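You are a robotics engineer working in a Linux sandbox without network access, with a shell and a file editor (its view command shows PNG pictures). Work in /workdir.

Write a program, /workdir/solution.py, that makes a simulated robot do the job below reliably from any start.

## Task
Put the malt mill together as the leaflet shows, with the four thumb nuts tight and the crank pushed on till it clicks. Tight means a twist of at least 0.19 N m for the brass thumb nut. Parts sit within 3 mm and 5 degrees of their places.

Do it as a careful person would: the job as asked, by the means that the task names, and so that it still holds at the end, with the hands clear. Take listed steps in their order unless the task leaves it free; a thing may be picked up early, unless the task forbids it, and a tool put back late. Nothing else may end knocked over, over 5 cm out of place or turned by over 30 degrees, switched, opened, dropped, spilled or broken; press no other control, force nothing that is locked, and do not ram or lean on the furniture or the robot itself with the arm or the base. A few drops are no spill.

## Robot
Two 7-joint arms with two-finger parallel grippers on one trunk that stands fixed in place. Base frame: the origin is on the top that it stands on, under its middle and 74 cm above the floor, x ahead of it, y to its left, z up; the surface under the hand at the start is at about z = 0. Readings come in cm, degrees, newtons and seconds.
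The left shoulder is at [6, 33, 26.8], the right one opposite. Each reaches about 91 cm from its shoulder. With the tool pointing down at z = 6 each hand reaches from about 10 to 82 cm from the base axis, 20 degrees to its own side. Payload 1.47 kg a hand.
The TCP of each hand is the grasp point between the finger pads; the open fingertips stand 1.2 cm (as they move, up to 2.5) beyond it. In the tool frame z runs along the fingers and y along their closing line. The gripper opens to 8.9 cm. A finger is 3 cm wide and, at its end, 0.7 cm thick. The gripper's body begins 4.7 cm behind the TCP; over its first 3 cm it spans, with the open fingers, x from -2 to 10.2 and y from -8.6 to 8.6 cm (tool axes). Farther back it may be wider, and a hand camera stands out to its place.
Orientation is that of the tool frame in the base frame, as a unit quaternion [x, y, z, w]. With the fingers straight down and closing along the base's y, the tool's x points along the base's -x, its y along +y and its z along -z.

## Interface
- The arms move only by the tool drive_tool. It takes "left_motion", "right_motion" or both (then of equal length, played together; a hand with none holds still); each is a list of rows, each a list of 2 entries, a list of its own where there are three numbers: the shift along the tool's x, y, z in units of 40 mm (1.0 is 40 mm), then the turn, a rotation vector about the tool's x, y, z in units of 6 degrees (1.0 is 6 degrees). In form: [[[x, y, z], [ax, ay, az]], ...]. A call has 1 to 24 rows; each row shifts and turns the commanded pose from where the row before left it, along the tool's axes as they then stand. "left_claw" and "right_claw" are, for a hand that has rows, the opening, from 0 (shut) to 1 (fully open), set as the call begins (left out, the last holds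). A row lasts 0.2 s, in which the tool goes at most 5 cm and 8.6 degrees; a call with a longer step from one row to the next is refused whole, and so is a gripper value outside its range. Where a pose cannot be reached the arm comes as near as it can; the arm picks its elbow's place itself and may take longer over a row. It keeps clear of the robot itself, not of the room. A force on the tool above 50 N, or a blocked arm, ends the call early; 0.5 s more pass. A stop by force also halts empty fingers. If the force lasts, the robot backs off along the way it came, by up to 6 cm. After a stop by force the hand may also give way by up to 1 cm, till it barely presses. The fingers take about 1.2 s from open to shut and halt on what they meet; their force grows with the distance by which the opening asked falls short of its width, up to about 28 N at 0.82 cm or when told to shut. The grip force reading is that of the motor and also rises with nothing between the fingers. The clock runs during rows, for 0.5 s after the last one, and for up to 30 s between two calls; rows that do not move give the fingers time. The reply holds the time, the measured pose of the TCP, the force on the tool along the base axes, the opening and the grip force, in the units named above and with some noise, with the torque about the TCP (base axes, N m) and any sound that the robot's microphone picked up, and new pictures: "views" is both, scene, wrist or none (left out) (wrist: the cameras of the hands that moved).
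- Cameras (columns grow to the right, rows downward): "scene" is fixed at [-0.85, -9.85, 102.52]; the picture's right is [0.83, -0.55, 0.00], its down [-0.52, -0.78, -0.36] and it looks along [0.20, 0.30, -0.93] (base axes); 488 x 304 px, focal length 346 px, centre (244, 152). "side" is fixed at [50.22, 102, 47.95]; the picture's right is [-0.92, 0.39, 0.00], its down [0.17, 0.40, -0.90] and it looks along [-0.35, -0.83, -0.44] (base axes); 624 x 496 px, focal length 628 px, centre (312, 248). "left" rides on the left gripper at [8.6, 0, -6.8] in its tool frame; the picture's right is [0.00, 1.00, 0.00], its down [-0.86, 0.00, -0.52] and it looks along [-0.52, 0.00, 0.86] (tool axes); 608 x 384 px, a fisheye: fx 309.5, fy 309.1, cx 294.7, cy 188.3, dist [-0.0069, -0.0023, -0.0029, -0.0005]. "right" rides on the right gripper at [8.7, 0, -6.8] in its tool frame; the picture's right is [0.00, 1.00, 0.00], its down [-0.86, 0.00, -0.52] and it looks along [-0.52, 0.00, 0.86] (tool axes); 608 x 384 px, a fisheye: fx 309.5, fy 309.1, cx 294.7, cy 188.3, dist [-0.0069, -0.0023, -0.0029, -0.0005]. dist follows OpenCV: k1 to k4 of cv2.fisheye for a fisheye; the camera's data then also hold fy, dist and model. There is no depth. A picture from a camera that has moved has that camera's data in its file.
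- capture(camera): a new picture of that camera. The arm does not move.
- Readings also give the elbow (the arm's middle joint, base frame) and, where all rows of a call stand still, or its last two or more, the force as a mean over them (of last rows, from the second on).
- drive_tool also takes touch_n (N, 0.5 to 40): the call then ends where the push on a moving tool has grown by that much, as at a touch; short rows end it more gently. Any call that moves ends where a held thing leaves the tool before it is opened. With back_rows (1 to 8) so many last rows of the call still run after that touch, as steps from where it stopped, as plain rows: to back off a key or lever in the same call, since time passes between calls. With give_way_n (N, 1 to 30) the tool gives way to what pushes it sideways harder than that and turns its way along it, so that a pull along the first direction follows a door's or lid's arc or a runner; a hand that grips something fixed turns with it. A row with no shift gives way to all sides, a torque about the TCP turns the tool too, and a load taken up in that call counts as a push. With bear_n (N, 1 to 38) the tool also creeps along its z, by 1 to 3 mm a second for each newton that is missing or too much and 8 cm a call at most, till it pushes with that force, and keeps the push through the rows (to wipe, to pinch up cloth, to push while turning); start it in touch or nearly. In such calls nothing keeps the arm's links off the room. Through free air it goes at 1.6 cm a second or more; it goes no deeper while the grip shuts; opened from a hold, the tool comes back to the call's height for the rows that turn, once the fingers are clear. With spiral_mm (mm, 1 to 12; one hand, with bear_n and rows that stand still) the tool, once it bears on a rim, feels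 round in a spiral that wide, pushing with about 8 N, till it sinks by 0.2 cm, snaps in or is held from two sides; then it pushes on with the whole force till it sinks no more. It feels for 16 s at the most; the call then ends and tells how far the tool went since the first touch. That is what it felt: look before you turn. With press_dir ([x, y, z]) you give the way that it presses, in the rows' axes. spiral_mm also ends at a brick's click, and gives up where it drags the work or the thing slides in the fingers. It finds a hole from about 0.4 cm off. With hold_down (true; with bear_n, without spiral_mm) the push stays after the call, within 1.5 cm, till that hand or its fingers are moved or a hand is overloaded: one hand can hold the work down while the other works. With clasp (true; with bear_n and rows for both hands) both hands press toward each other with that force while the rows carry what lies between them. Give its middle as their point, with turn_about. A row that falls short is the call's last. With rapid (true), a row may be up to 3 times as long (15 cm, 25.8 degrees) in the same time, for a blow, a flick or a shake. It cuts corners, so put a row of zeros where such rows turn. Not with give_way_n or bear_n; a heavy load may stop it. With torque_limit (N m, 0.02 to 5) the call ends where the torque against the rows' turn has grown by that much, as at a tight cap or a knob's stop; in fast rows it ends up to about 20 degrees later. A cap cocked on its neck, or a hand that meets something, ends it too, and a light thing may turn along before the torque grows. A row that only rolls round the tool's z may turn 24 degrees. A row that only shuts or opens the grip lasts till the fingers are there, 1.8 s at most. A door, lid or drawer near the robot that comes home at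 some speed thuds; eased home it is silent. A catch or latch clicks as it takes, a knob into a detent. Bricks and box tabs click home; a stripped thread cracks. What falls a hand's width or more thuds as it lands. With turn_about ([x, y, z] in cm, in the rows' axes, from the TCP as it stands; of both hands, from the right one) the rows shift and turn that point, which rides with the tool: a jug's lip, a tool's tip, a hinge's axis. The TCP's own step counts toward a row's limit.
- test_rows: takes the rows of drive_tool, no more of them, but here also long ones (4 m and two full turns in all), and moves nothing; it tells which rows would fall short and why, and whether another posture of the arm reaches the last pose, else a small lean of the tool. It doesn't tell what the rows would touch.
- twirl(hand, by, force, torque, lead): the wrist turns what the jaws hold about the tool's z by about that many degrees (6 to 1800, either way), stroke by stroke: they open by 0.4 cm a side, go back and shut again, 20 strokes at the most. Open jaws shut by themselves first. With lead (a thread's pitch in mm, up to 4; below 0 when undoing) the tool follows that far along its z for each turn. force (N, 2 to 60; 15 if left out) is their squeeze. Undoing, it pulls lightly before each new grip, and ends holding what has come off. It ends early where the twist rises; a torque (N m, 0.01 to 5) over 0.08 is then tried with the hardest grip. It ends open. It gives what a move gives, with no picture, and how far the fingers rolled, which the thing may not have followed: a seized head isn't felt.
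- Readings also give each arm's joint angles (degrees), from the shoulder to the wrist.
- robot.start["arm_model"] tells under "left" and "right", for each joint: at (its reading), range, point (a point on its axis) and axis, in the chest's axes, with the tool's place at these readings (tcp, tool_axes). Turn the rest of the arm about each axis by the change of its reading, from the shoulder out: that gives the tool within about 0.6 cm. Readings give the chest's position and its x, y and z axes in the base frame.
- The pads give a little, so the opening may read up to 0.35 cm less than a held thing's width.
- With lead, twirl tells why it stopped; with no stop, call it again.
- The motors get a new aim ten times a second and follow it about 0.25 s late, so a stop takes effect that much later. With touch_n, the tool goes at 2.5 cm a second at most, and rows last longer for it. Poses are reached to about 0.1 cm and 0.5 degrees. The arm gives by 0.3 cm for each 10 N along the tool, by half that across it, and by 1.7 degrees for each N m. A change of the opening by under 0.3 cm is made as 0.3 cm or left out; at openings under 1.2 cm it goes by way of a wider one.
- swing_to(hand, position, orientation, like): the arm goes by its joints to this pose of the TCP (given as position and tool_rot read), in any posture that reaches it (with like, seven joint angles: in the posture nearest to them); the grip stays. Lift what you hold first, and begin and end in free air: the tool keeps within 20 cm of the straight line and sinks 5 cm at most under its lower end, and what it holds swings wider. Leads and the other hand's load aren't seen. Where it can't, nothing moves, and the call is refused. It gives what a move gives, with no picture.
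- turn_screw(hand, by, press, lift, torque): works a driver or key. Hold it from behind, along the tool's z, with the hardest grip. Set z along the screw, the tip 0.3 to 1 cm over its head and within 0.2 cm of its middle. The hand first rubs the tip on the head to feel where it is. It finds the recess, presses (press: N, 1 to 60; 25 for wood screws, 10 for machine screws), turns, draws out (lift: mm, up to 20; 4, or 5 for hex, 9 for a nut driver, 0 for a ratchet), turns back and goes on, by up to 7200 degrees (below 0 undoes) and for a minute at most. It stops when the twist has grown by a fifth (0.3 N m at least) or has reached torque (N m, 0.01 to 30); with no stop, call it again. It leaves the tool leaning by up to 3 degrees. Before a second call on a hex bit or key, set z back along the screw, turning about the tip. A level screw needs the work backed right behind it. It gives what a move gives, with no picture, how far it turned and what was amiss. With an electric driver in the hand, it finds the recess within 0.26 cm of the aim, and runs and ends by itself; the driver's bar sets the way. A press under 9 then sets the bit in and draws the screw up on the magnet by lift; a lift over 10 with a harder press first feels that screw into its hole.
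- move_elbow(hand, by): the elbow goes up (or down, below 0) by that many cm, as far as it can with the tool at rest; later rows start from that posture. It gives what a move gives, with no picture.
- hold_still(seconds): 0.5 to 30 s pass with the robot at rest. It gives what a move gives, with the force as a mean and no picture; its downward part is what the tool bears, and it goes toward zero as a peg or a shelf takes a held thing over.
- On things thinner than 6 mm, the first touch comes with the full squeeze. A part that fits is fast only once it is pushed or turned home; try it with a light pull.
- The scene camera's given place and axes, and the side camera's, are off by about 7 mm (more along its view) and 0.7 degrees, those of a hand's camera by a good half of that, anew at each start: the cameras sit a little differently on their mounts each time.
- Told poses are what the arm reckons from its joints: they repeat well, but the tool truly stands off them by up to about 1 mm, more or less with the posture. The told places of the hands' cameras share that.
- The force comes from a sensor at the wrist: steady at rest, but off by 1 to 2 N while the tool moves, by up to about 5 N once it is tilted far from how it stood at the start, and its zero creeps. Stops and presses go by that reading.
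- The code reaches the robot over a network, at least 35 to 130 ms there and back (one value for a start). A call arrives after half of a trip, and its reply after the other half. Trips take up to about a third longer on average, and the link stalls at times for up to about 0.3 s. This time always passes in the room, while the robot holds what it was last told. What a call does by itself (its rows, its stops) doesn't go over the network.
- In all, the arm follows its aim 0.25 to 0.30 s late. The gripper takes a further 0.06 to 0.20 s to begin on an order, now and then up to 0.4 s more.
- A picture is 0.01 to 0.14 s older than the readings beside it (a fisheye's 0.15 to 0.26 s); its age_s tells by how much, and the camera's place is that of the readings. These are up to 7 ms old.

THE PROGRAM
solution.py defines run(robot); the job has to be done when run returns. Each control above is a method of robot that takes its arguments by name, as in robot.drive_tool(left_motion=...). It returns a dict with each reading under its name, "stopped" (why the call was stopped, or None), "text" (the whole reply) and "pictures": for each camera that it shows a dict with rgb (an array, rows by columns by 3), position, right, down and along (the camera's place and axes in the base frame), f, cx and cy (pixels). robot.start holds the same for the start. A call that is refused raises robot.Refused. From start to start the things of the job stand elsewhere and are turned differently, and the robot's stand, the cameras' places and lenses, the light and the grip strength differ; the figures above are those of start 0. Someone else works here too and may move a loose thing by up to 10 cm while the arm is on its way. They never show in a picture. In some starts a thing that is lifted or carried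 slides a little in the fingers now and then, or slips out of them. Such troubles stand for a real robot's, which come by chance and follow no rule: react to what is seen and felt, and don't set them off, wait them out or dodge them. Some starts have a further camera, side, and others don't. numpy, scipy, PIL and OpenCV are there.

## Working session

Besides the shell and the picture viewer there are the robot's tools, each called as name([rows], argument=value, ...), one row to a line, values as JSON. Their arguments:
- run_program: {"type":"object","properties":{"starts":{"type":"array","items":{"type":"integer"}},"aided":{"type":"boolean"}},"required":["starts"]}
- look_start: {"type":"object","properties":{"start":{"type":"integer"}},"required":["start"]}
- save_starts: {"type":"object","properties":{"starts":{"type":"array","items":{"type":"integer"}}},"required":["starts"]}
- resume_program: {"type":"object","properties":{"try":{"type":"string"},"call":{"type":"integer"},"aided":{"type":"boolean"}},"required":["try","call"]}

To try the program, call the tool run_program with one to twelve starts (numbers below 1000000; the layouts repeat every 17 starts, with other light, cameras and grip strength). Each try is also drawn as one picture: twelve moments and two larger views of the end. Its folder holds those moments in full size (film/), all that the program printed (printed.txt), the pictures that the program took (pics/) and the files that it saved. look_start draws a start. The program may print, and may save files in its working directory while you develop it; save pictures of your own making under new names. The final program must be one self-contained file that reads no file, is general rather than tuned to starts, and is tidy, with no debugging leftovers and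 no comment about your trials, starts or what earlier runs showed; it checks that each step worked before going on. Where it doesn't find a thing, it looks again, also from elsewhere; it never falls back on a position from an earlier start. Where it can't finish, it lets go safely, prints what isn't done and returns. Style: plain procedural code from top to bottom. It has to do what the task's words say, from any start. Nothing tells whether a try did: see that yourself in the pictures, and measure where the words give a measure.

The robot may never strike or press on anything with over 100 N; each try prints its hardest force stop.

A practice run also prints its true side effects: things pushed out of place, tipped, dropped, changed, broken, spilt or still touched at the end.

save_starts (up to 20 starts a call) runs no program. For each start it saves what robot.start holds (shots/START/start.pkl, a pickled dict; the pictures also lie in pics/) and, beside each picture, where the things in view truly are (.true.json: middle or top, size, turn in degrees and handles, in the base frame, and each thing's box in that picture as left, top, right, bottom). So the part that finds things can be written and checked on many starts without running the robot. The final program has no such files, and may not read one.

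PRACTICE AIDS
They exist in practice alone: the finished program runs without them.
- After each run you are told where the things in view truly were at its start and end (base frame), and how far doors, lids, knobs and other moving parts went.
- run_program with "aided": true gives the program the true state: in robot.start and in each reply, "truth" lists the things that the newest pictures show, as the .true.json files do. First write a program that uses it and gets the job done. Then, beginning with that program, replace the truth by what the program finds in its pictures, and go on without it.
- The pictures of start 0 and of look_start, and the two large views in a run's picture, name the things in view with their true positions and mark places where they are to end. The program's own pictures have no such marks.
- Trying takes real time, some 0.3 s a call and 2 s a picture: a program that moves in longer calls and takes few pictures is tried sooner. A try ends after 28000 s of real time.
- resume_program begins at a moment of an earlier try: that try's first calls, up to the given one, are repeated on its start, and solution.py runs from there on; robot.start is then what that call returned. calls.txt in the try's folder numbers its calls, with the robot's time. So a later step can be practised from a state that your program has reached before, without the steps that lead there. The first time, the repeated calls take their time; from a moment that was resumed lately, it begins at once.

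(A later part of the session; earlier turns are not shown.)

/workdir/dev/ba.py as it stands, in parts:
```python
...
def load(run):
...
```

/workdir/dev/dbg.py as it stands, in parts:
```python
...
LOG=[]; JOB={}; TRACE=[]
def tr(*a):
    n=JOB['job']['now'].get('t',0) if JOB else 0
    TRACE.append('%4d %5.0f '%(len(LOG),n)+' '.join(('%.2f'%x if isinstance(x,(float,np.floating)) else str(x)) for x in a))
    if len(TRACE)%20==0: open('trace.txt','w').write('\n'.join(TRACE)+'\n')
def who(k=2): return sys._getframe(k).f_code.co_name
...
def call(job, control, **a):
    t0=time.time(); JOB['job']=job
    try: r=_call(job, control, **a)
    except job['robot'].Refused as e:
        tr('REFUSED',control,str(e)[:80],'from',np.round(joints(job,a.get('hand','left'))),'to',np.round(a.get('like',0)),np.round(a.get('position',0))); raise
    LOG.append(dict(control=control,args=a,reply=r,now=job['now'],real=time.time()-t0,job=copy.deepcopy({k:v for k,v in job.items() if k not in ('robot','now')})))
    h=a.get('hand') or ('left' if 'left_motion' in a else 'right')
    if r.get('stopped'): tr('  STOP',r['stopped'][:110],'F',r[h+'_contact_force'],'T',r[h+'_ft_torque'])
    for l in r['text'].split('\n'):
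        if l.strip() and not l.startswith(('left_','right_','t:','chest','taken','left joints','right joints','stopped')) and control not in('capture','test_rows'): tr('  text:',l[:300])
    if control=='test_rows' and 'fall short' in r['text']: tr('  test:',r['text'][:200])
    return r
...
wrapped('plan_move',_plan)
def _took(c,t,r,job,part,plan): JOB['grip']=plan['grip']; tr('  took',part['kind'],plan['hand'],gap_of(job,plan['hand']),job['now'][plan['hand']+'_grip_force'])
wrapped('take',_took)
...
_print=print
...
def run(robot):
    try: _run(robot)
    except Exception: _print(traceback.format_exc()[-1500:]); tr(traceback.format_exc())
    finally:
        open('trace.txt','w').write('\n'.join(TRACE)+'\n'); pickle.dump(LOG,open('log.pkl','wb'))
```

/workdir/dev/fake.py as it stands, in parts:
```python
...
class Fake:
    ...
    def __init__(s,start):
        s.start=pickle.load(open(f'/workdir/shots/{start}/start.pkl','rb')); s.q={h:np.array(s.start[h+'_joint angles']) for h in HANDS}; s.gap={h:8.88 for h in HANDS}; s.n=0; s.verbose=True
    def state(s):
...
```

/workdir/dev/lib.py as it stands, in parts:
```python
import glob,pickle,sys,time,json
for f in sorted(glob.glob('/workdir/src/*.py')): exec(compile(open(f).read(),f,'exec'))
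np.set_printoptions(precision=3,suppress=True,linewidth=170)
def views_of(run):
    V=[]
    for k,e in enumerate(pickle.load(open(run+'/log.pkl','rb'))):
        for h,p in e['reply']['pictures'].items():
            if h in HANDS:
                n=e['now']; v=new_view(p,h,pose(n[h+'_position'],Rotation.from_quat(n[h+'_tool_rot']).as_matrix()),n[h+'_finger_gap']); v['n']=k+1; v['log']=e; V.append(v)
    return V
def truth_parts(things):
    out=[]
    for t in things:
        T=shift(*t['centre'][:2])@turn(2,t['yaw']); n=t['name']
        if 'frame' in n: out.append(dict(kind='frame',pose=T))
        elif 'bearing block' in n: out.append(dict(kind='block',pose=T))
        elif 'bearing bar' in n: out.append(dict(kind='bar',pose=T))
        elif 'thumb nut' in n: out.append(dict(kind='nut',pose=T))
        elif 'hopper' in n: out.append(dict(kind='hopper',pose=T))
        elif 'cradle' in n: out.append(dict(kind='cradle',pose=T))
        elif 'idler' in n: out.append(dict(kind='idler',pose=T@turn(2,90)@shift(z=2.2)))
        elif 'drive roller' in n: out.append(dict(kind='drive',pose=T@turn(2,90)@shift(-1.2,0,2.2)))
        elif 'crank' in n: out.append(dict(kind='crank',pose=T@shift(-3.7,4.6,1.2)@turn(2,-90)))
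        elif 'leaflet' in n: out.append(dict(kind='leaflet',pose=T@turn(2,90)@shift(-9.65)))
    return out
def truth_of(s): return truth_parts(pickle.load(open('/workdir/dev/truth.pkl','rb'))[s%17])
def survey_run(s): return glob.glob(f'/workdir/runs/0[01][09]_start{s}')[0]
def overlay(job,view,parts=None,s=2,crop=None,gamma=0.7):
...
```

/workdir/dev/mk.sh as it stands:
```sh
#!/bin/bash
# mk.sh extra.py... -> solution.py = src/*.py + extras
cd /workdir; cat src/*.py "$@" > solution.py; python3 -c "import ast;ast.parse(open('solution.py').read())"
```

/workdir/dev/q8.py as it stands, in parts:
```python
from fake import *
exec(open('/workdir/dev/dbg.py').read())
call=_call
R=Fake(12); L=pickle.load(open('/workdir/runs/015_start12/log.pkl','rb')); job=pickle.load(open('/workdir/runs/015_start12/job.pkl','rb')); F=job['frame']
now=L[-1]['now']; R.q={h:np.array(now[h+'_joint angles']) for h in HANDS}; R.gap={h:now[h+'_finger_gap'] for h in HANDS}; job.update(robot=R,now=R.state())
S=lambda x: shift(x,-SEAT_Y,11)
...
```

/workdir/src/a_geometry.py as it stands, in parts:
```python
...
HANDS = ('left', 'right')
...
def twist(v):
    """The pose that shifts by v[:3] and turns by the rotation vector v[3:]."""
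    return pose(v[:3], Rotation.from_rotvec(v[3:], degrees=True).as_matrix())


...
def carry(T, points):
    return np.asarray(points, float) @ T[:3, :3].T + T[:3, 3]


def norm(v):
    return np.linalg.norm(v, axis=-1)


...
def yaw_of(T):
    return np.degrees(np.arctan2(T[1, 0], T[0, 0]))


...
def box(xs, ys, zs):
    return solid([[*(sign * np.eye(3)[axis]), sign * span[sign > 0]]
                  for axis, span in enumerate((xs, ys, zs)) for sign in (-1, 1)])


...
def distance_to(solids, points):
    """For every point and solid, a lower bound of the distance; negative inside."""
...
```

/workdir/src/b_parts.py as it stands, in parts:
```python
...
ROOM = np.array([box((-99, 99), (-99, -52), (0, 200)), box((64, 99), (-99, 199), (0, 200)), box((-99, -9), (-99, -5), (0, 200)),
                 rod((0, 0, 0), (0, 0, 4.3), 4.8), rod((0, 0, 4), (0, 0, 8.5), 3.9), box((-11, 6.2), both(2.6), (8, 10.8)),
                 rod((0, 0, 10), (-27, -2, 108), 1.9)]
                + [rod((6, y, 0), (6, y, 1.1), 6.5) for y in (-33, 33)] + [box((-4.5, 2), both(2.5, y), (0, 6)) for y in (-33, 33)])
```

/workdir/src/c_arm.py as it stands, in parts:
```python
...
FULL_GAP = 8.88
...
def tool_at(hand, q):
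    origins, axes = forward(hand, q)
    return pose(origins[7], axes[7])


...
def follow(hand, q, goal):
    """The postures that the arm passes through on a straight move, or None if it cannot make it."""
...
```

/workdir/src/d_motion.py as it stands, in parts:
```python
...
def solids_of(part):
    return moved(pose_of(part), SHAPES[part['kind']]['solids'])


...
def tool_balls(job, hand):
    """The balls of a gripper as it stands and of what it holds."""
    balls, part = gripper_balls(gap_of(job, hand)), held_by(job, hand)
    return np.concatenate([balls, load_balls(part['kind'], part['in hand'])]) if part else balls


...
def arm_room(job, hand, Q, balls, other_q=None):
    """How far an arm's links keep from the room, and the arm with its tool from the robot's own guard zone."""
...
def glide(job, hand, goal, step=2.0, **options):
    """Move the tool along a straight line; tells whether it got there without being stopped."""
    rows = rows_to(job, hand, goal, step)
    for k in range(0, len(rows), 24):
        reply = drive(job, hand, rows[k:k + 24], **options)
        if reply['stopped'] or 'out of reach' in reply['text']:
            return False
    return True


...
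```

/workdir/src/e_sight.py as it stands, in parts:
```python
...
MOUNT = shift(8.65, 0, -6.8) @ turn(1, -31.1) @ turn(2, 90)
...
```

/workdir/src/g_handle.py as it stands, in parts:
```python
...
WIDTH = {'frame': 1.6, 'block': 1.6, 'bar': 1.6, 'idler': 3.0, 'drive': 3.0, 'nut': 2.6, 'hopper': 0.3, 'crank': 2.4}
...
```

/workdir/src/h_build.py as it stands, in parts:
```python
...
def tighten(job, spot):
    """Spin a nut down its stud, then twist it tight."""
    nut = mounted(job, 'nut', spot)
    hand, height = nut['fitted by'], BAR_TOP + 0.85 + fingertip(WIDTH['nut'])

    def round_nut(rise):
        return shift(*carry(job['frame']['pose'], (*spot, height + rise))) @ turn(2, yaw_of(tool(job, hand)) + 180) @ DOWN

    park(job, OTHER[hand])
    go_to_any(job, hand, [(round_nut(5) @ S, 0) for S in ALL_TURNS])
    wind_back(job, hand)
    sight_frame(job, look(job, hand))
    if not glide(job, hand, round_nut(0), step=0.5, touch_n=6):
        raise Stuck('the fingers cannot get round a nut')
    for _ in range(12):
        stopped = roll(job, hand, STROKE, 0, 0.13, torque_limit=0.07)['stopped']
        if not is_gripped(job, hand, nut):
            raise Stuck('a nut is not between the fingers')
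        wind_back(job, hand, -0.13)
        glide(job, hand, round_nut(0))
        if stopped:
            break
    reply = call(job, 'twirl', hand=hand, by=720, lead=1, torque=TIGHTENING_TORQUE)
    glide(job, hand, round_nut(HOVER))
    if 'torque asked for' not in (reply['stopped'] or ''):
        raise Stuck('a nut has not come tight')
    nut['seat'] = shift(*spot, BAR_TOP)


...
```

```bash
cd /workdir; cat > dev/p6.py <<'E'
# offline: whole sequence with a kinematic stand-in (no vision, no contact)
import glob,sys,os,pickle,time
src=''.join(open(f).read() for f in sorted(glob.glob('/workdir/src/*.py')))+open('/workdir/dev/dbg.py').read()
exec(compile(src,'all','exec'))
L=open('/workdir/dev/lib.py').read(); exec(L[L.index('def truth_parts'):L.index('def survey_run')])
MATEND=[62,62,67,62,62,62,67,67,67,57,57,62,62,62,67,56.5,62]
class Fake:
    class Refused(Exception): pass
    def __init__(s,start):
        st=pickle.load(open(f'/workdir/shots/{start}/start.pkl','rb')); s.q={h:np.array(st[h+'_joint angles']) for h in HANDS}; s.gap={h:8.88 for h in HANDS}; s.t=0; s.start=s.state(); s.low=99
    def state(s,**k):
        r=dict(stopped=None,text='',pictures={},t=s.t)
        for h in HANDS:
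            T=tool_at(h,s.q[h]); r.update({h+'_position':T[:3,3],h+'_tool_rot':Rotation.from_matrix(T[:3,:3]).as_quat(),h+'_joint angles':s.q[h],h+'_finger_gap':s.gap[h],h+'_contact_force':[0,0,0],h+'_ft_torque':[0,0,0],h+'_grip_force':0})
        r.update(k); return r
    def swing_to(s,hand,position,orientation,like):
        s.t+=1+abs(s.q[hand]-like).max()/50; s.q[hand]=np.array(like); return s.state()
    def test_rows(s,**a): return dict(text='')
    def twirl(s,**a): s.t+=25; s.gap[a['hand']]=3.6; return s.state(stopped='torque asked for')
    def drive_tool(s,**a):
        h='left' if 'left_motion' in a else 'right'; job=JOB['job']; T=tool_at(h,s.q[h]); s.t+=0.6
        if h+'_claw' in a:
            g=a[h+'_claw']*FULL_GAP; s.t+=0.5
            if g==0:
                near=[p for p in job['parts'] if p['kind'] in WIDTH and (p.get('hand')==h or (not p.get('hand') and distance_to(solids_of(p),carry(T,[(0,0,1.6)])).min()<0.25))]
                near.sort(key=lambda p:(p.get('hand')!=h,p['kind']!='nut',p['kind'] in('frame','cradle')))
                g=WIDTH[near[0]['kind']] if near else 0
            s.gap[h]=g
        for d,r in a[h+'_motion']:
            v=np.r_[np.array(d)*4,np.array(r)*6]; s.t+=max(0.2,norm(v[:3])/2.5*('touch_n' in a))
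            if not v.any(): continue
            T=T@twist(v); P=follow(h,s.q[h],T)
            if P is None: tr('  FAKE cannot follow',s.q[h],who(4)); return s.state(text='out of reach')
            s.q[h]=P[-1]
            room=arm_room(job,h,P[-1:],tool_balls(job,h))[0]
            if room<0.5: tr('  FAKE arm room',room,who(4),who(5))
        if who(4)=='slide': return s.state(text='heard: snap',stopped='touch' if 'touch_n' in a else None)
        if a.get('torque_limit'): return s.state(stopped='torque')
        return s.state()
look=lambda job,hand: {'hand':hand}
refine=lambda *a,**k: None
match=lambda *a,**k: (0.8,100)
search=lambda *a,**k: 0.8
def survey(job):
    T=truth_of(S)
    for p in job['parts']:
        q=next(q for q in T if q['kind']==p['kind']); T.remove(q) if False else T.pop([id(x) for x in T].index(id(q))); p.update(pose=q['pose'],lost=False)
    job['mount']={h:MOUNT for h in HANDS}; job['mat end']=MATEND[S%17]; job['room']=np.array([*ROOM,box((-99,99),(job['mat end']+3,199),(0,10.5))])
for S in map(int,sys.argv[1:]):
    os.makedirs(f'/workdir/fake/{S}',exist_ok=True); os.chdir(f'/workdir/fake/{S}'); LOG.clear(); TRACE.clear(); JOB.clear(); t=time.time()
    R=Fake(S); run(R); os.remove('log.pkl')
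    _print('layout',S,'sim %.0f real %.0f'%(R.t,time.time()-t),'takes',sum('took' in l for l in TRACE),'fake',sum('FAKE' in l for l in TRACE),'frame',JOB['job']['frame']['pose'][:2,3],round(yaw_of(JOB['job']['frame']['pose'])),flush=True)
E
OMP_NUM_THREADS=1 python3 dev/p6.py 12; cat fake/12/trace.txt | grep -v "STOP\|text" | head -n 120
```

```text
#116 Mishap: a bar does not lie on its block
#126 Mishap: a bar does not lie on its block
#136 Mishap: a bar does not lie on its block
#146 Mishap: a bar does not lie on its block
#156 Mishap: a bar does not lie on its block
#166 Mishap: a bar does not lie on its block
#168 Not done: bar pressed down, bearing bar, bar pressed down, thumb nut, thumb nut, thumb nut, thumb nut, nut tightened, nut tightened, nut tightened, nut tightened, hopper, crank
layout 12 sim 281 real 5 takes 6 fake 0 frame [28. 16.] -50
   0     0 STEP survey 
   0     0   mount [0. 0. 0. 0. 0. 0.] [0. 0. 0. 0. 0. 0.] mat end 62
   0     0 STEP set_up_frame 
   0     0   plan plan_relocation frame [26.8 17.9] ('right', 9, 'pitch 0', array([28., 16.])) 0.4s
   8    15   took frame right 1.60 0
  24    33 STEP mount_part block
  24    33   plan plan_fitting block [11.7 17.4] ('right', 18, 'pitch 0', array([24.1, 20.6])) 0.4s
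  24    33   plan plan_fitting block [14.6 49.1] ('left', 35, 'pitch 30', array([24.1, 20.6])) 0.4s
  25    34   path right 3 0.2s
  32    44   took block right 1.60 0
  38    55   inserted [ 0.  -0.  -0.3  0.  -0.  -0. ] F [0. 0. 0.] T [0, 0, 0]
  40    58 STEP mount_part block
  40    58   plan plan_fitting block [14.6 49.1] ('left', 28, 'pitch 15', array([31.9, 11.4])) 0.3s
  48    72   took block left 1.60 0
  49    73   path left 3 0.0s
  55    85   inserted [ 0.   0.  -0.3  0.   0.   0. ] F [0. 0. 0.] T [0, 0, 0]
  57    88 STEP mount_part idler
  57    88   plan plan_fitting idler [24.9 -6.3] ('left', 12, 'pitch 0', array([29.2, 17. ])) 0.1s
  64    99   took idler left 3.00 0
  70   109   inserted [ 0.   0.  -0.3  0.   0.  -0. ] F [0. 0. 0.] T [0, 0, 0]
  72   112 STEP mount_part drive
  72   112   plan plan_fitting drive [17.94 -6.  ] ('left', 7, 'pitch 0', array([26.8, 15. ])) 0.1s
  73   113   path left 3 0.0s
  80   123   took drive left 3.00 0
  81   125   path left 3 0.0s
  87   135   inserted [-0.   -0.24 -0.18 -0.   -0.    0.  ] F [0. 0. 0.] T [0, 0, 0]
  89   138 STEP mount_part bar
  89   138   plan plan_fitting bar [22.9 35. ] ('left', 24, 'pitch 30', array([24.1, 20.6])) 0.4s
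  89   138   plan plan_fitting bar [46.4 44.5] ('left', 27, 'pitch 0', array([24.1, 20.6])) 0.2s
  90   139   path left 3 0.0s
  97   150   took bar left 1.60 0
  98   151   path left 3 0.0s
 104   161   inserted [ 0.   0.   1.1 -0.  -0.   0. ] F [0. 0. 0.] T [0, 0, 0]
 106   164 STEP press_bar (-6.0, 0)
 109   170   pressed z -0.40
 112   176   pressed z -0.40
 115   182   pressed z -0.40
 116   183 PRINT Mishap: a bar does not lie on its block
 119   188   pressed z -0.40
 122   194   pressed z -0.40
 125   200   pressed z -0.40
 126   201 PRINT Mishap: a bar does not lie on its block
 129   207   pressed z -0.40
 132   213   pressed z -0.40
 135   219   pressed z -0.40
 136   220 PRINT Mishap: a bar does not lie on its block
 139   226   pressed z -0.40
 142   231   pressed z -0.40
 145   237   pressed z -0.40
 146   238 PRINT Mishap: a bar does not lie on its block
 149   244   pressed z -0.40
 152   250   pressed z -0.40
 155   256   pressed z -0.40
 156   257 PRINT Mishap: a bar does not lie on its block
 159   263   pressed z -0.40
 162   269   pressed z -0.40
 165   274   pressed z -0.40
 166   276 PRINT Mishap: a bar does not lie on its block
 168   281 PRINT Not done: bar pressed down, bearing bar, bar pressed down, thumb nut, thumb nut, thumb nut, thumb nut, nut tightened, nut tightened, nut tightened, nut tightened, hopper, crank
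```

```bash
cd /workdir; python3 - <<'E'
s=open('dev/p6.py').read()
s=s.replace("            if not v.any(): continue\n","            if not v.any(): continue\n            if 'touch_n' in a and 'press_bar' in (who(5),who(6)): v=v*5/5.4\n")
open('dev/p6.py','w').write(s)
E
export OMP_NUM_THREADS=1; python3 dev/p6.py 0 1 2 3 4 5 6 7 8 > /tmp/a.txt 2>&1 & python3 dev/p6.py 9 10 11 12 13 14 15 16 > /tmp/b.txt 2>&1; wait; cat /tmp/a.txt /tmp/b.txt | cut -c1-220
```

```text
#119 Mishap: a bar does not lie on its block
#129 Mishap: a bar does not lie on its block
#139 Mishap: a bar does not lie on its block
#149 Mishap: a bar does not lie on its block
#159 Mishap: a bar does not lie on its block
#169 Mishap: a bar does not lie on its block
#171 Not done: bar pressed down, bearing bar, bar pressed down, thumb nut, thumb nut, thumb nut, thumb nut, nut tightened, nut tightened, nut tightened, nut tightened, hopper, crank
layout 0 sim 289 real 6 takes 6 fake 0 frame [28. 15.] -50
#124 Mishap: a bar does not lie on its block
#134 Mishap: a bar does not lie on its block
#144 Mishap: a bar does not lie on its block
#154 Mishap: a bar does not lie on its block
#164 Mishap: a bar does not lie on its block
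#174 Mishap: a bar does not lie on its block
#176 Not done: bar pressed down, bearing bar, bar pressed down, thumb nut, thumb nut, thumb nut, thumb nut, nut tightened, nut tightened, nut tightened, nut tightened, hopper, crank
layout 1 sim 297 real 7 takes 6 fake 0 frame [28. 18.] -50
#141 Mishap: a bar does not lie on its block
#151 Mishap: a bar does not lie on its block
#161 Mishap: a bar does not lie on its block
#171 Mishap: a bar does not lie on its block
#181 Mishap: a bar does not lie on its block
#191 Mishap: a bar does not lie on its block
#193 Not done: bar pressed down, bearing bar, bar pressed down, thumb nut, thumb nut, thumb nut, thumb nut, nut tightened, nut tightened, nut tightened, nut tightened, hopper, crank
layout 2 sim 317 real 11 takes 7 fake 4 frame [28. 19.] -34
#142 Mishap: a bar does not lie on its block
#152 Mishap: a bar does not lie on its block
#162 Mishap: a bar does not lie on its block
#172 Mishap: a bar does not lie on its block
#182 Mishap: a bar does not lie on its block
#192 Mishap: a bar does not lie on its block
#193 Not done: bar pressed down, bearing bar, bar pressed down, thumb nut, thumb nut, thumb nut, thumb nut, nut tightened, nut tightened, nut tightened, nut tightened, hopper, crank
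layout 3 sim 318 real 12 takes 7 fake 0 frame [29. 20.] -34
#120 Mishap: a bar does not lie on its block
#130 Mishap: a bar does not lie on its block
#140 Mishap: a bar does not lie on its block
#150 Mishap: a bar does not lie on its block
#160 Mishap: a bar does not lie on its block
#170 Mishap: a bar does not lie on its block
#171 Not done: bar pressed down, bearing bar, bar pressed down, thumb nut, thumb nut, thumb nut, thumb nut, nut tightened, nut tightened, nut tightened, nut tightened, hopper, crank
layout 4 sim 287 real 10 takes 6 fake 0 frame [28. 15.] -50
#135 Mishap: a bar does not lie on its block
#145 Mishap: a bar does not lie on its block
#155 Mishap: a bar does not lie on its block
#165 Mishap: a bar does not lie on its block
#175 Mishap: a bar does not lie on its block
#185 Mishap: a bar does not lie on its block
#187 Not done: bar pressed down, bearing bar, bar pressed down, thumb nut, thumb nut, thumb nut, thumb nut, nut tightened, nut tightened, nut tightened, nut tightened, hopper, crank
layout 5 sim 317 real 9 takes 7 fake 0 frame [28. 16.] -50
#162 Mishap: a bar does not lie on its block
#172 Mishap: a bar does not lie on its block
#182 Mishap: a bar does not lie on its block
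#192 Mishap: a bar does not lie on its block
#202 Mishap: a bar does not lie on its block
#212 Mishap: a bar does not lie on its block
#214 Not done: bar pressed down, bearing bar, bar pressed down, thumb nut, thumb nut, thumb nut, thumb nut, nut tightened, nut tightened, nut tightened, nut tightened, hopper, crank
layout 6 sim 336 real 13 takes 8 fake 0 frame [26. 14.] -50
#158 Mishap: a bar does not lie on its block
#168 Mishap: a bar does not lie on its block
#178 Mishap: a bar does not lie on its block
#188 Mishap: a bar does not lie on its block
#198 Mishap: a bar does not lie on its block
#208 Mishap: a bar does not lie on its block
#210 Not done: bar pressed down, bearing bar, bar pressed down, thumb nut, thumb nut, thumb nut, thumb nut, nut tightened, nut tightened, nut tightened, nut tightened, hopper, crank
layout 7 sim 332 real 10 takes 8 fake 0 frame [31. 21.] -34
#47 Mishap: no free way for the right arm
#161 Mishap: a bar does not lie on its block
#171 Mishap: a bar does not lie on its block
#181 Mishap: a bar does not lie on its block
#191 Mishap: a bar does not lie on its block
#201 Mishap: a bar does not lie on its block
#211 Mishap: a bar does not lie on its block
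#213 Not done: bar pressed down, bearing bar, bar pressed down, thumb nut, thumb nut, thumb nut, thumb nut, nut tightened, nut tightened, nut tightened, nut tightened, hopper, crank
layout 8 sim 336 real 17 takes 8 fake 9 frame [28. 21.] -34
#123 Mishap: a bar does not lie on its block
#133 Mishap: a bar does not lie on its block
#143 Mishap: a bar does not lie on its block
#153 Mishap: a bar does not lie on its block
#163 Mishap: a bar does not lie on its block
#173 Mishap: a bar does not lie on its block
#175 Not done: bar pressed down, bearing bar, bar pressed down, thumb nut, thumb nut, thumb nut, thumb nut, nut tightened, nut tightened, nut tightened, nut tightened, hopper, crank
layout 9 sim 294 real 7 takes 6 fake 0 frame [29. 17.] -58
#119 Mishap: a bar does not lie on its block
#129 Mishap: a bar does not lie on its block
#139 Mishap: a bar does not lie on its block
#149 Mishap: a bar does not lie on its block
#159 Mishap: a bar does not lie on its block
#169 Mishap: a bar does not lie on its block
#171 Not done: bar pressed down, bearing bar, bar pressed down, thumb nut, thumb nut, thumb nut, thumb nut, nut tightened, nut tightened, nut tightened, nut tightened, hopper, crank
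layout 10 sim 287 real 8 takes 6 fake 0 frame [27. 13.] -58
#167 Mishap: a bar does not lie on its block
#177 Mishap: a bar does not lie on its block
#187 Mishap: a bar does not lie on its block
#197 Mishap: a bar does not lie on its block
#207 Mishap: a bar does not lie on its block
#217 Mishap: a bar does not lie on its block
#218 Not done: bar pressed down, bearing bar, bar pressed down, thumb nut, thumb nut, thumb nut, thumb nut, nut tightened, nut tightened, nut tightened, nut tightened, hopper, crank
layout 11 sim 349 real 9 takes 8 fake 0 frame [30. 20.] -50
#116 Mishap: a bar does not lie on its block
#126 Mishap: a bar does not lie on its block
#136 Mishap: a bar does not lie on its block
#146 Mishap: a bar does not lie on its block
#156 Mishap: a bar does not lie on its block
#166 Mishap: a bar does not lie on its block
#168 Not done: bar pressed down, bearing bar, bar pressed down, thumb nut, thumb nut, thumb nut, thumb nut, nut tightened, nut tightened, nut tightened, nut tightened, hopper, crank
layout 12 sim 281 real 5 takes 6 fake 0 frame [28. 16.] -50
#113 Mishap: a bar does not lie on its block
#123 Mishap: a bar does not lie on its block
#133 Mishap: a bar does not lie on its block
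#143 Mishap: a bar does not lie on its block
#153 Mishap: a bar does not lie on its block
#163 Mishap: a bar does not lie on its block
#165 Not done: bar pressed down, bearing bar, bar pressed down, thumb nut, thumb nut, thumb nut, thumb nut, nut tightened, nut tightened, nut tightened, nut tightened, hopper, crank
layout 13 sim 277 real 6 takes 6 fake 0 frame [32. 15.] -42
#131 Mishap: a bar does not lie on its block
#141 Mishap: a bar does not lie on its block
#151 Mishap: a bar does not lie on its block
#161 Mishap: a bar does not lie on its block
#171 Mishap: a bar does not lie on its block
#181 Mishap: a bar does not lie on its block
#182 Not done: bar pressed down, bearing bar, bar pressed down, thumb nut, thumb nut, thumb nut, thumb nut, nut tightened, nut tightened, nut tightened, nut tightened, hopper, crank
layout 14 sim 310 real 8 takes 7 fake 0 frame [30. 20.] -66
#65 Mishap: the hopper cannot be taken where it lies
#65 Mishap: the hopper cannot be taken where it lies
#65 Mishap: the hopper cannot be taken where it lies
#65 Mishap: the hopper cannot be taken where it lies
#65 Mishap: the hopper cannot be taken where it lies
#65 Mishap: the hopper cannot be taken where it lies
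#66 Not done: bearing block, idler roller, drive roller, bearing bar, bar pressed down, bearing bar, bar pressed down, thumb nut, thumb nut, thumb nut, thumb nut, nut tightened, nut tightened, nut tightened, nut tightene
layout 15 sim 94 real 30 takes 3 fake 0 frame [26. 15.] -42
#117 Mishap: a bar does not lie on its block
#127 Mishap: a bar does not lie on its block
#137 Mishap: a bar does not lie on its block
#147 Mishap: a bar does not lie on its block
#157 Mishap: a bar does not lie on its block
#167 Mishap: a bar does not lie on its block
#168 Not done: bar pressed down, bearing bar, bar pressed down, thumb nut, thumb nut, thumb nut, thumb nut, nut tightened, nut tightened, nut tightened, nut tightened, hopper, crank
layout 16 sim 282 real 7 takes 6 fake 0 frame [32. 21.] -58
```

```bash
cd /workdir; python3 - <<'E'
s=open('dev/p6.py').read()
s=s.replace("'press_bar' in (who(5),who(6))","inside('press_bar')").replace("who(4)=='slide'","inside('slide')")
s=s.replace("class Fake:","def stack():\n    f=sys._getframe(); o=[]\n    while f: o.append(f.f_code.co_name); f=f.f_back\n    return o\ninside=lambda n: n in stack()\nclass Fake:")
s=s.replace("s.q[h],who(4))","s.q[h],stack()[4:9])").replace("room,who(4),who(5))","room,stack()[4:9])")
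open('dev/p6.py','w').write(s)
E
cat > dev/fakeall.sh <<'E'
export OMP_NUM_THREADS=1; cd /workdir; python3 dev/p6.py 0 1 2 3 4 5 6 7 8 > /tmp/a.txt 2>&1 & python3 dev/p6.py 9 10 11 12 13 14 15 16 > /tmp/b.txt 2>&1; wait; cat /tmp/a.txt /tmp/b.txt | grep -v "put together" | cut -c1-130 | sed 's/^#[0-9]* //' | uniq -c
E
bash dev/fakeall.sh; grep -h FAKE fake/*/trace.txt | cut -c1-170 | head -n 30
```

```text
      1 layout 0 sim 572 real 13 takes 14 fake 0 frame [28. 15.] -50
      1 layout 1 sim 602 real 15 takes 15 fake 0 frame [28. 18.] -50
      6 Mishap: no crank can be brought to the mill
      1 Not done: crank
      1 layout 2 sim 1175 real 41 takes 40 fake 4 frame [28. 19.] -34
      6 Mishap: the bar cannot be taken where it lies
      1 Not done: bearing bar, bar pressed down, thumb nut, thumb nut, thumb nut, thumb nut, nut tightened, nut tightened, nut tighte
      1 layout 3 sim 213 real 15 takes 7 fake 0 frame [29. 20.] -34
      1 layout 4 sim 573 real 19 takes 14 fake 0 frame [28. 15.] -50
      6 Mishap: no free way for the right arm
      1 Not done: thumb nut, thumb nut, thumb nut, nut tightened, nut tightened, nut tightened, nut tightened, hopper, crank
      1 layout 5 sim 405 real 28 takes 15 fake 0 frame [28. 16.] -50
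      1 layout 6 sim 593 real 22 takes 15 fake 0 frame [26. 14.] -50
      6 Mishap: no crank can be brought to the mill
      1 Not done: crank
      1 layout 7 sim 1112 real 32 takes 38 fake 0 frame [31. 21.] -34
      1 Mishap: no free way for the right arm
      6 Mishap: no crank can be brought to the mill
      1 Not done: crank
      1 layout 8 sim 1167 real 43 takes 40 fake 13 frame [28. 21.] -34
      1 layout 9 sim 552 real 13 takes 13 fake 0 frame [29. 17.] -58
      1 layout 10 sim 571 real 17 takes 14 fake 0 frame [27. 13.] -58
      1 layout 11 sim 629 real 15 takes 16 fake 0 frame [30. 20.] -50
      1 layout 12 sim 574 real 12 takes 14 fake 0 frame [28. 16.] -50
      1 layout 13 sim 587 real 19 takes 15 fake 0 frame [32. 15.] -42
      7 Mishap: no free way for the left arm
      1 Not done: crank
      1 layout 14 sim 526 real 40 takes 13 fake 0 frame [30. 20.] -66
      6 Mishap: the hopper cannot be taken where it lies
      1 Not done: bearing block, idler roller, drive roller, bearing bar, bar pressed down, bearing bar, bar pressed down, thumb nut, 
      1 layout 15 sim 94 real 34 takes 3 fake 0 frame [26. 15.] -42
      7 Mishap: no free way for the left arm
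      1 Not done: crank
      1 layout 16 sim 551 real 41 takes 14 fake 0 frame [32. 21.] -58
  73   101   FAKE arm room 0.03 ['drive', 'glide', 'g', 'bring', 'lift_and_carry']
  73   101   FAKE arm room 0.14 ['drive', 'glide', 'g', 'bring', 'lift_and_carry']
  73   101   FAKE arm room 0.06 ['drive', 'glide', 'g', 'bring', 'lift_and_carry']
  73   101   FAKE arm room 0.07 ['drive', 'glide', 'g', 'bring', 'lift_and_carry']
  55    76   FAKE arm room -0.01 ['drive', 'glide', 'g', 'bring', 'lift_and_carry']
  55    76   FAKE arm room 0.10 ['drive', 'glide', 'g', 'bring', 'lift_and_carry']
  55    76   FAKE arm room 0.02 ['drive', 'glide', 'g', 'bring', 'lift_and_carry']
  55    76   FAKE arm room 0.03 ['drive', 'glide', 'g', 'bring', 'lift_and_carry']
  71   103   FAKE arm room 0.21 ['drive', 'glide', 'g', 'bring', 'relocate']
  71   103   FAKE arm room 0.32 ['drive', 'glide', 'g', 'bring', 'relocate']
  72   104   FAKE arm room 0.32 ['drive', 'glide', 'g', 'bring', 'relocate']
  72   104   FAKE arm room 0.27 ['drive', 'glide', 'g', 'bring', 'relocate']
  73   105   FAKE arm room 0.45 ['drive', 'glide', 'g', 'bring', 'relocate']
 313   559   FAKE arm room -0.26 ['drive', 'roll', 'g', 'wind_back', 'tighten']
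 313   559   FAKE arm room 0.14 ['drive', 'roll', 'g', 'wind_back', 'tighten']
 315   564   FAKE arm room 0.28 ['drive', 'roll', 'g', 'tighten', 'persist']
 316   568   FAKE arm room 0.10 ['drive', 'roll', 'g', 'wind_back', 'tighten']
```

```bash
cd /workdir
dev/mk.sh dev/dbg.py
```

```text
(no output)
```

run_program(starts=[102,103,106,111])

```text
start 102: the program ran to its end; ended at 894 s after 611 calls; force stops 0; side effects: none; picture: runs/018_start102/film.png
truly, at the start (base frame, cm): mill frame middle [33.3, 16.6, 7.3], turned 94.0 degrees; bronze bearing block middle [20.6, 33.4, 1.1], turned -56.0 degrees; black bearing bar middle [36.3, 33.8, 1.4], turned 90.0 degrees; bronze bearing block middle [17.9, 45.5, 1.1], turned 85.0 degrees; black bearing bar middle [36.1, 38.5, 1.4], turned -100.0 degrees; long drive roller middle [21.9, -10.5, 2.2], turned 169.0 degrees; short idler roller middle [29.0, -10.7, 2.2], turned 169.0 degrees; grain hopper middle [40.4, 54.5, 5.0], turned 32.0 degrees; brass thumb nut middle [5.9, -7.8, 0.9], turned 116.0 degrees; brass thumb nut middle [10.0, 16.8, 0.9], turned -28.0 degrees; brass thumb nut middle [5.8, 10.8, 0.9], turned -66.0 degrees; brass thumb nut middle [17.0, 7.4, 0.9], turned 160.0 degrees; red handled crank middle [41.3, -3.8, 1.2], turned -25.0 degrees; mill leaflet middle [59.1, 22.0, 13.3], turned -90.0 degrees; roller cradle middle [25.5, -10.0, 1.1], turned -101.0 degrees; red banded airlock middle [42.2, 68.5, 5.5], turned 90.0 degrees
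truly, at the end (base frame, cm): mill frame middle [27.9, 15.1, 7.3], turned -50.0 degrees; bronze bearing block middle [24.1, 19.7, 9.9], turned -50.0 degrees; black bearing bar middle [24.1, 19.8, 12.4], turned 130.0 degrees; bronze bearing block middle [31.8, 10.5, 9.9], turned -51.0 degrees; black bearing bar middle [31.8, 10.5, 12.4], turned -51.0 degrees; long drive roller middle [27.6, 13.1, 11.0], turned 40.0 degrees; short idler roller middle [29.1, 16.2, 11.0], turned -140.0 degrees; grain hopper middle [40.4, 54.5, 5.0], turned 32.0 degrees; brass thumb nut middle [16.5, -1.4, 0.9], turned 113.0 degrees; brass thumb nut middle [4.1, 17.8, 1.2], turned -56.0 degrees; brass thumb nut middle [35.5, 13.5, 14.0], turned -115.0 degrees; brass thumb nut middle [20.4, 16.7, 14.0], turned 166.0 degrees; red handled crank middle [41.3, -3.8, 1.2], turned -25.0 degrees; red bung middle [20.7, 75.5, 1.6], turned 90.0 degrees; yellow bung middle [20.7, 68.5, 1.6], turned 90.0 degrees; blue bung middle [20.7, 82.5, 1.6], turned 90.0 degrees
#220 Mishap: the nut does not go onto its seat
#279 Mishap: the nut does not go onto its seat
#314 Mishap: the nut does not go onto its seat
#359 Mishap: the right arm was stopped on its way
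#462 Mishap: the nut does not go onto its seat
#497 Mishap: the nut does not go onto its seat
#532 Mishap: the nut does not go onto its seat
#567 Mishap: the nut does not go onto its seat
#602 Mishap: the nut does not go onto its seat
#611 Not done: thumb nut, thumb nut, nut tightened, nut tightened, nut tightened, nut tightened, hopper, crank

start 103: the program ran to its end; ended at 746 s after 484 calls; force stops 0; side effects: none; picture: runs/018_start103/film.png
truly, at the start (base frame, cm): mill frame middle [27.8, 21.1, 7.3], turned 3.0 degrees; bronze bearing block middle [9.2, 12.5, 1.1], turned -33.0 degrees; black bearing bar middle [39.3, 8.0, 1.4], turned 87.0 degrees; bronze bearing block middle [42.6, 28.6, 1.1], turned -8.0 degrees; black bearing bar middle [39.7, 39.9, 1.4], turned -66.0 degrees; long drive roller middle [17.9, -5.7, 2.2], turned -167.0 degrees; short idler roller middle [24.4, -2.9, 2.2], turned -167.0 degrees; grain hopper middle [42.4, 52.2, 5.0], turned -1.0 degrees; brass thumb nut middle [43.7, 16.2, 0.9], turned -84.0 degrees; brass thumb nut middle [23.5, 33.8, 0.9], turned 90.0 degrees; brass thumb nut middle [8.1, 24.7, 0.9], turned 27.0 degrees; brass thumb nut middle [30.3, 35.9, 0.9], turned -126.0 degrees; red handled crank middle [36.0, -10.0, 1.2], turned 9.0 degrees; red banded airlock middle [42.2, 68.5, 5.5], turned 90.0 degrees; mill leaflet middle [59.0, 20.8, 13.3], turned -89.0 degrees; white airlock bell middle [34.7, 68.5, 2.1], turned 90.0 degrees
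truly, at the end (base frame, cm): mill frame middle [28.0, 18.1, 7.3], turned -51.0 degrees; bronze bearing block middle [24.3, 22.7, 9.9], turned -50.0 degrees; black bearing bar middle [24.2, 22.8, 12.4], turned 130.0 degrees; bronze bearing block middle [31.9, 13.6, 9.9], turned -51.0 degrees; black bearing bar middle [31.9, 13.6, 12.4], turned -50.0 degrees; long drive roller middle [27.6, 16.3, 11.0], turned 40.0 degrees; short idler roller middle [29.2, 19.3, 11.0], turned -140.0 degrees; grain hopper middle [42.4, 52.2, 5.0], turned -1.0 degrees; brass thumb nut middle [20.5, 19.7, 14.0], turned -20.0 degrees; brass thumb nut middle [28.1, 10.4, 14.0], turned 54.0 degrees; brass thumb nut middle [8.1, 24.7, 0.9], turned 27.0 degrees; brass thumb nut middle [35.6, 16.5, 14.0], turned -148.0 degrees; red handled crank middle [36.0, -10.0, 1.2], turned 9.0 degrees; red bung middle [20.7, 75.5, 1.6], turned 90.0 degrees; yellow bung middle [20.7, 68.5, 1.6], turned 90.0 degrees; blue bung middle [20.7, 82.5, 1.6], turned 90.0 degrees
#36 Mishap: the frame has slipped out of the fingers
#239 Mishap: the nut does not go onto its seat
#350 Mishap: the nut does not go onto its seat
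#385 Mishap: the nut does not go onto its seat
#420 Mishap: the nut does not go onto its seat
#455 Mishap: the nut does not go onto its seat
#459 Mishap: the nut has slipped out of the fingers
#482 Mishap: the nut cannot be taken where it lies
#482 Mishap: the nut cannot be taken where it lies
#482 Mishap: the nut cannot be taken where it lies
#482 Mishap: the nut cannot be taken where it lies
#482 Mishap: the nut cannot be taken where it lies
#482 Mishap: the nut cannot be taken where it lies
#484 Not done: thumb nut, nut tightened, nut tightened, nut tightened, nut tightened, hopper, crank

start 106: the program ran to its end; ended at 641 s after 411 calls; force stops 0; side effects: none; picture: runs/018_start106/film.png
truly, at the start (base frame, cm): mill frame middle [28.5, 20.1, 7.3], turned -93.0 degrees; bronze bearing block middle [6.5, 19.6, 1.1], turned -142.0 degrees; black bearing bar middle [37.0, 36.0, 1.4], turned -46.0 degrees; bronze bearing block middle [20.9, 38.3, 1.1], turned 25.0 degrees; black bearing bar middle [42.5, 10.0, 1.4], turned -31.0 degrees; long drive roller middle [18.2, -10.6, 2.2], turned -170.0 degrees; short idler roller middle [24.9, -8.2, 2.2], turned -170.0 degrees; grain hopper middle [34.4, 55.3, 5.0], turned 155.0 degrees; brass thumb nut middle [15.0, 25.2, 0.9], turned 175.0 degrees; brass thumb nut middle [44.2, 26.5, 0.9], turned -106.0 degrees; brass thumb nut middle [51.8, -3.8, 0.9], turned 4.0 degrees; brass thumb nut middle [12.6, 5.1, 0.9], turned -86.0 degrees; red handled crank middle [35.2, -9.4, 1.2], turned -2.0 degrees; mill leaflet middle [59.1, 22.0, 13.3], turned -90.0 degrees; red banded airlock middle [42.2, 68.5, 5.5], turned 90.0 degrees; white airlock bell middle [34.7, 68.5, 2.1], turned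 90.0 degrees
truly, at the end (base frame, cm): mill frame middle [28.0, 15.1, 7.3], turned -50.0 degrees; bronze bearing block middle [24.0, 19.7, 9.9], turned 130.0 degrees; black bearing bar middle [31.9, 10.5, 12.4], turned -50.0 degrees; bronze bearing block middle [31.8, 10.6, 9.9], turned -50.0 degrees; black bearing bar middle [24.0, 19.7, 12.4], turned -50.0 degrees; long drive roller middle [27.5, 13.2, 11.0], turned 41.0 degrees; short idler roller middle [29.0, 16.3, 11.0], turned -139.0 degrees; grain hopper middle [34.4, 55.3, 5.0], turned 155.0 degrees; brass thumb nut middle [15.0, 25.2, 0.9], turned 175.0 degrees; brass thumb nut middle [44.2, 26.5, 0.9], turned -106.0 degrees; brass thumb nut middle [51.8, -3.8, 0.9], turned 4.0 degrees; brass thumb nut middle [13.1, 6.2, 0.9], turned -76.0 degrees; red handled crank middle [35.2, -9.4, 1.2], turned -2.0 degrees; blue banded airlock middle [42.2, 75.5, 5.5], turned 90.0 degrees; red banded airlock middle [42.2, 68.5, 5.5], turned 90.0 degrees; yellow banded airlock middle [42.2, 82.5, 5.5], turned 90.0 degrees
#220 Mishap: the nut does not go onto its seat
#256 Mishap: the nut does not go onto its seat
#292 Mishap: the nut does not go onto its seat
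#328 Mishap: the nut does not go onto its seat
#364 Mishap: the nut does not go onto its seat
#402 Mishap: the nut does not go onto its seat
#411 Not done: thumb nut, thumb nut, thumb nut, thumb nut, nut tightened, nut tightened, nut tightened, nut tightened, hopper, crank

start 111: the program ran to its end; ended at 1487 s after 621 calls; force stops 0; side effects: none; picture: runs/018_start111/film.png
truly, at the start (base frame, cm): mill frame middle [30.4, 18.0, 7.3], turned -96.0 degrees; bronze bearing block middle [11.9, 12.1, 1.1], turned -58.0 degrees; black bearing bar middle [36.8, 35.3, 1.4], turned -67.0 degrees; bronze bearing block middle [21.7, 36.5, 1.1], turned -87.0 degrees; black bearing bar middle [37.2, 47.6, 1.4], turned 178.0 degrees; long drive roller middle [21.4, -10.8, 2.2], turned 179.0 degrees; short idler roller middle [28.4, -9.8, 2.2], turned 179.0 degrees; grain hopper middle [22.2, 51.3, 5.0], turned 17.0 degrees; brass thumb nut middle [13.1, -16.0, 0.9], turned -108.0 degrees; brass thumb nut middle [36.4, -1.5, 0.9], turned -164.0 degrees; brass thumb nut middle [36.3, -14.4, 0.9], turned -81.0 degrees; brass thumb nut middle [43.6, 13.2, 0.9], turned -78.0 degrees; red handled crank middle [48.1, -8.8, 1.2], turned -13.0 degrees; mill leaflet middle [58.8, 23.8, 13.3], turned -88.0 degrees; roller cradle middle [24.8, -9.7, 1.1], turned -91.0 degrees; red banded airlock middle [42.2, 63.5, 5.5], turned 90.0 degrees
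truly, at the end (base frame, cm): mill frame middle [29.0, 17.0, 7.3], turned -58.0 degrees; bronze bearing block middle [25.8, 22.0, 9.9], turned -58.0 degrees; black bearing bar middle [25.8, 22.0, 12.4], turned -58.0 degrees; bronze bearing block middle [32.1, 11.9, 9.9], turned -58.0 degrees; black bearing bar middle [32.2, 11.8, 12.4], turned -58.0 degrees; long drive roller middle [28.3, 15.1, 11.0], turned 32.0 degrees; short idler roller middle [30.3, 17.8, 11.0], turned -148.0 degrees; grain hopper middle [22.2, 51.3, 5.0], turned 17.0 degrees; brass thumb nut middle [29.9, 24.6, 13.5], turned 23.0 degrees; brass thumb nut middle [36.2, 14.5, 13.4], turned -179.0 degrees; brass thumb nut middle [21.7, 19.5, 13.4], turned -40.0 degrees; brass thumb nut middle [28.1, 9.4, 13.4], turned -95.0 degrees; red handled crank middle [48.1, -8.8, 1.2], turned -13.0 degrees; yellow bung middle [20.7, 63.5, 1.6], turned 90.0 degrees; blue dust cap middle [28.0, 63.5, 0.6], turned 90.0 degrees; blue banded airlock middle [42.2, 70.5, 5.5], turned 90.0 degrees
#300 Mishap: the nut does not go onto its seat
#335 Mishap: the nut does not go onto its seat
#351 Mishap: the left arm was stopped on its way
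#361 Mishap: the nut is not where it was
#545 Mishap: a nut has not come tight
#575 Mishap: a nut has not come tight
#587 Mishap: a nut has not come tight
#596 Mishap: a nut has not come tight
#605 Mishap: a nut has not come tight
#620 Mishap: a nut has not come tight
#621 Not done: nut tightened, hopper, crank
```

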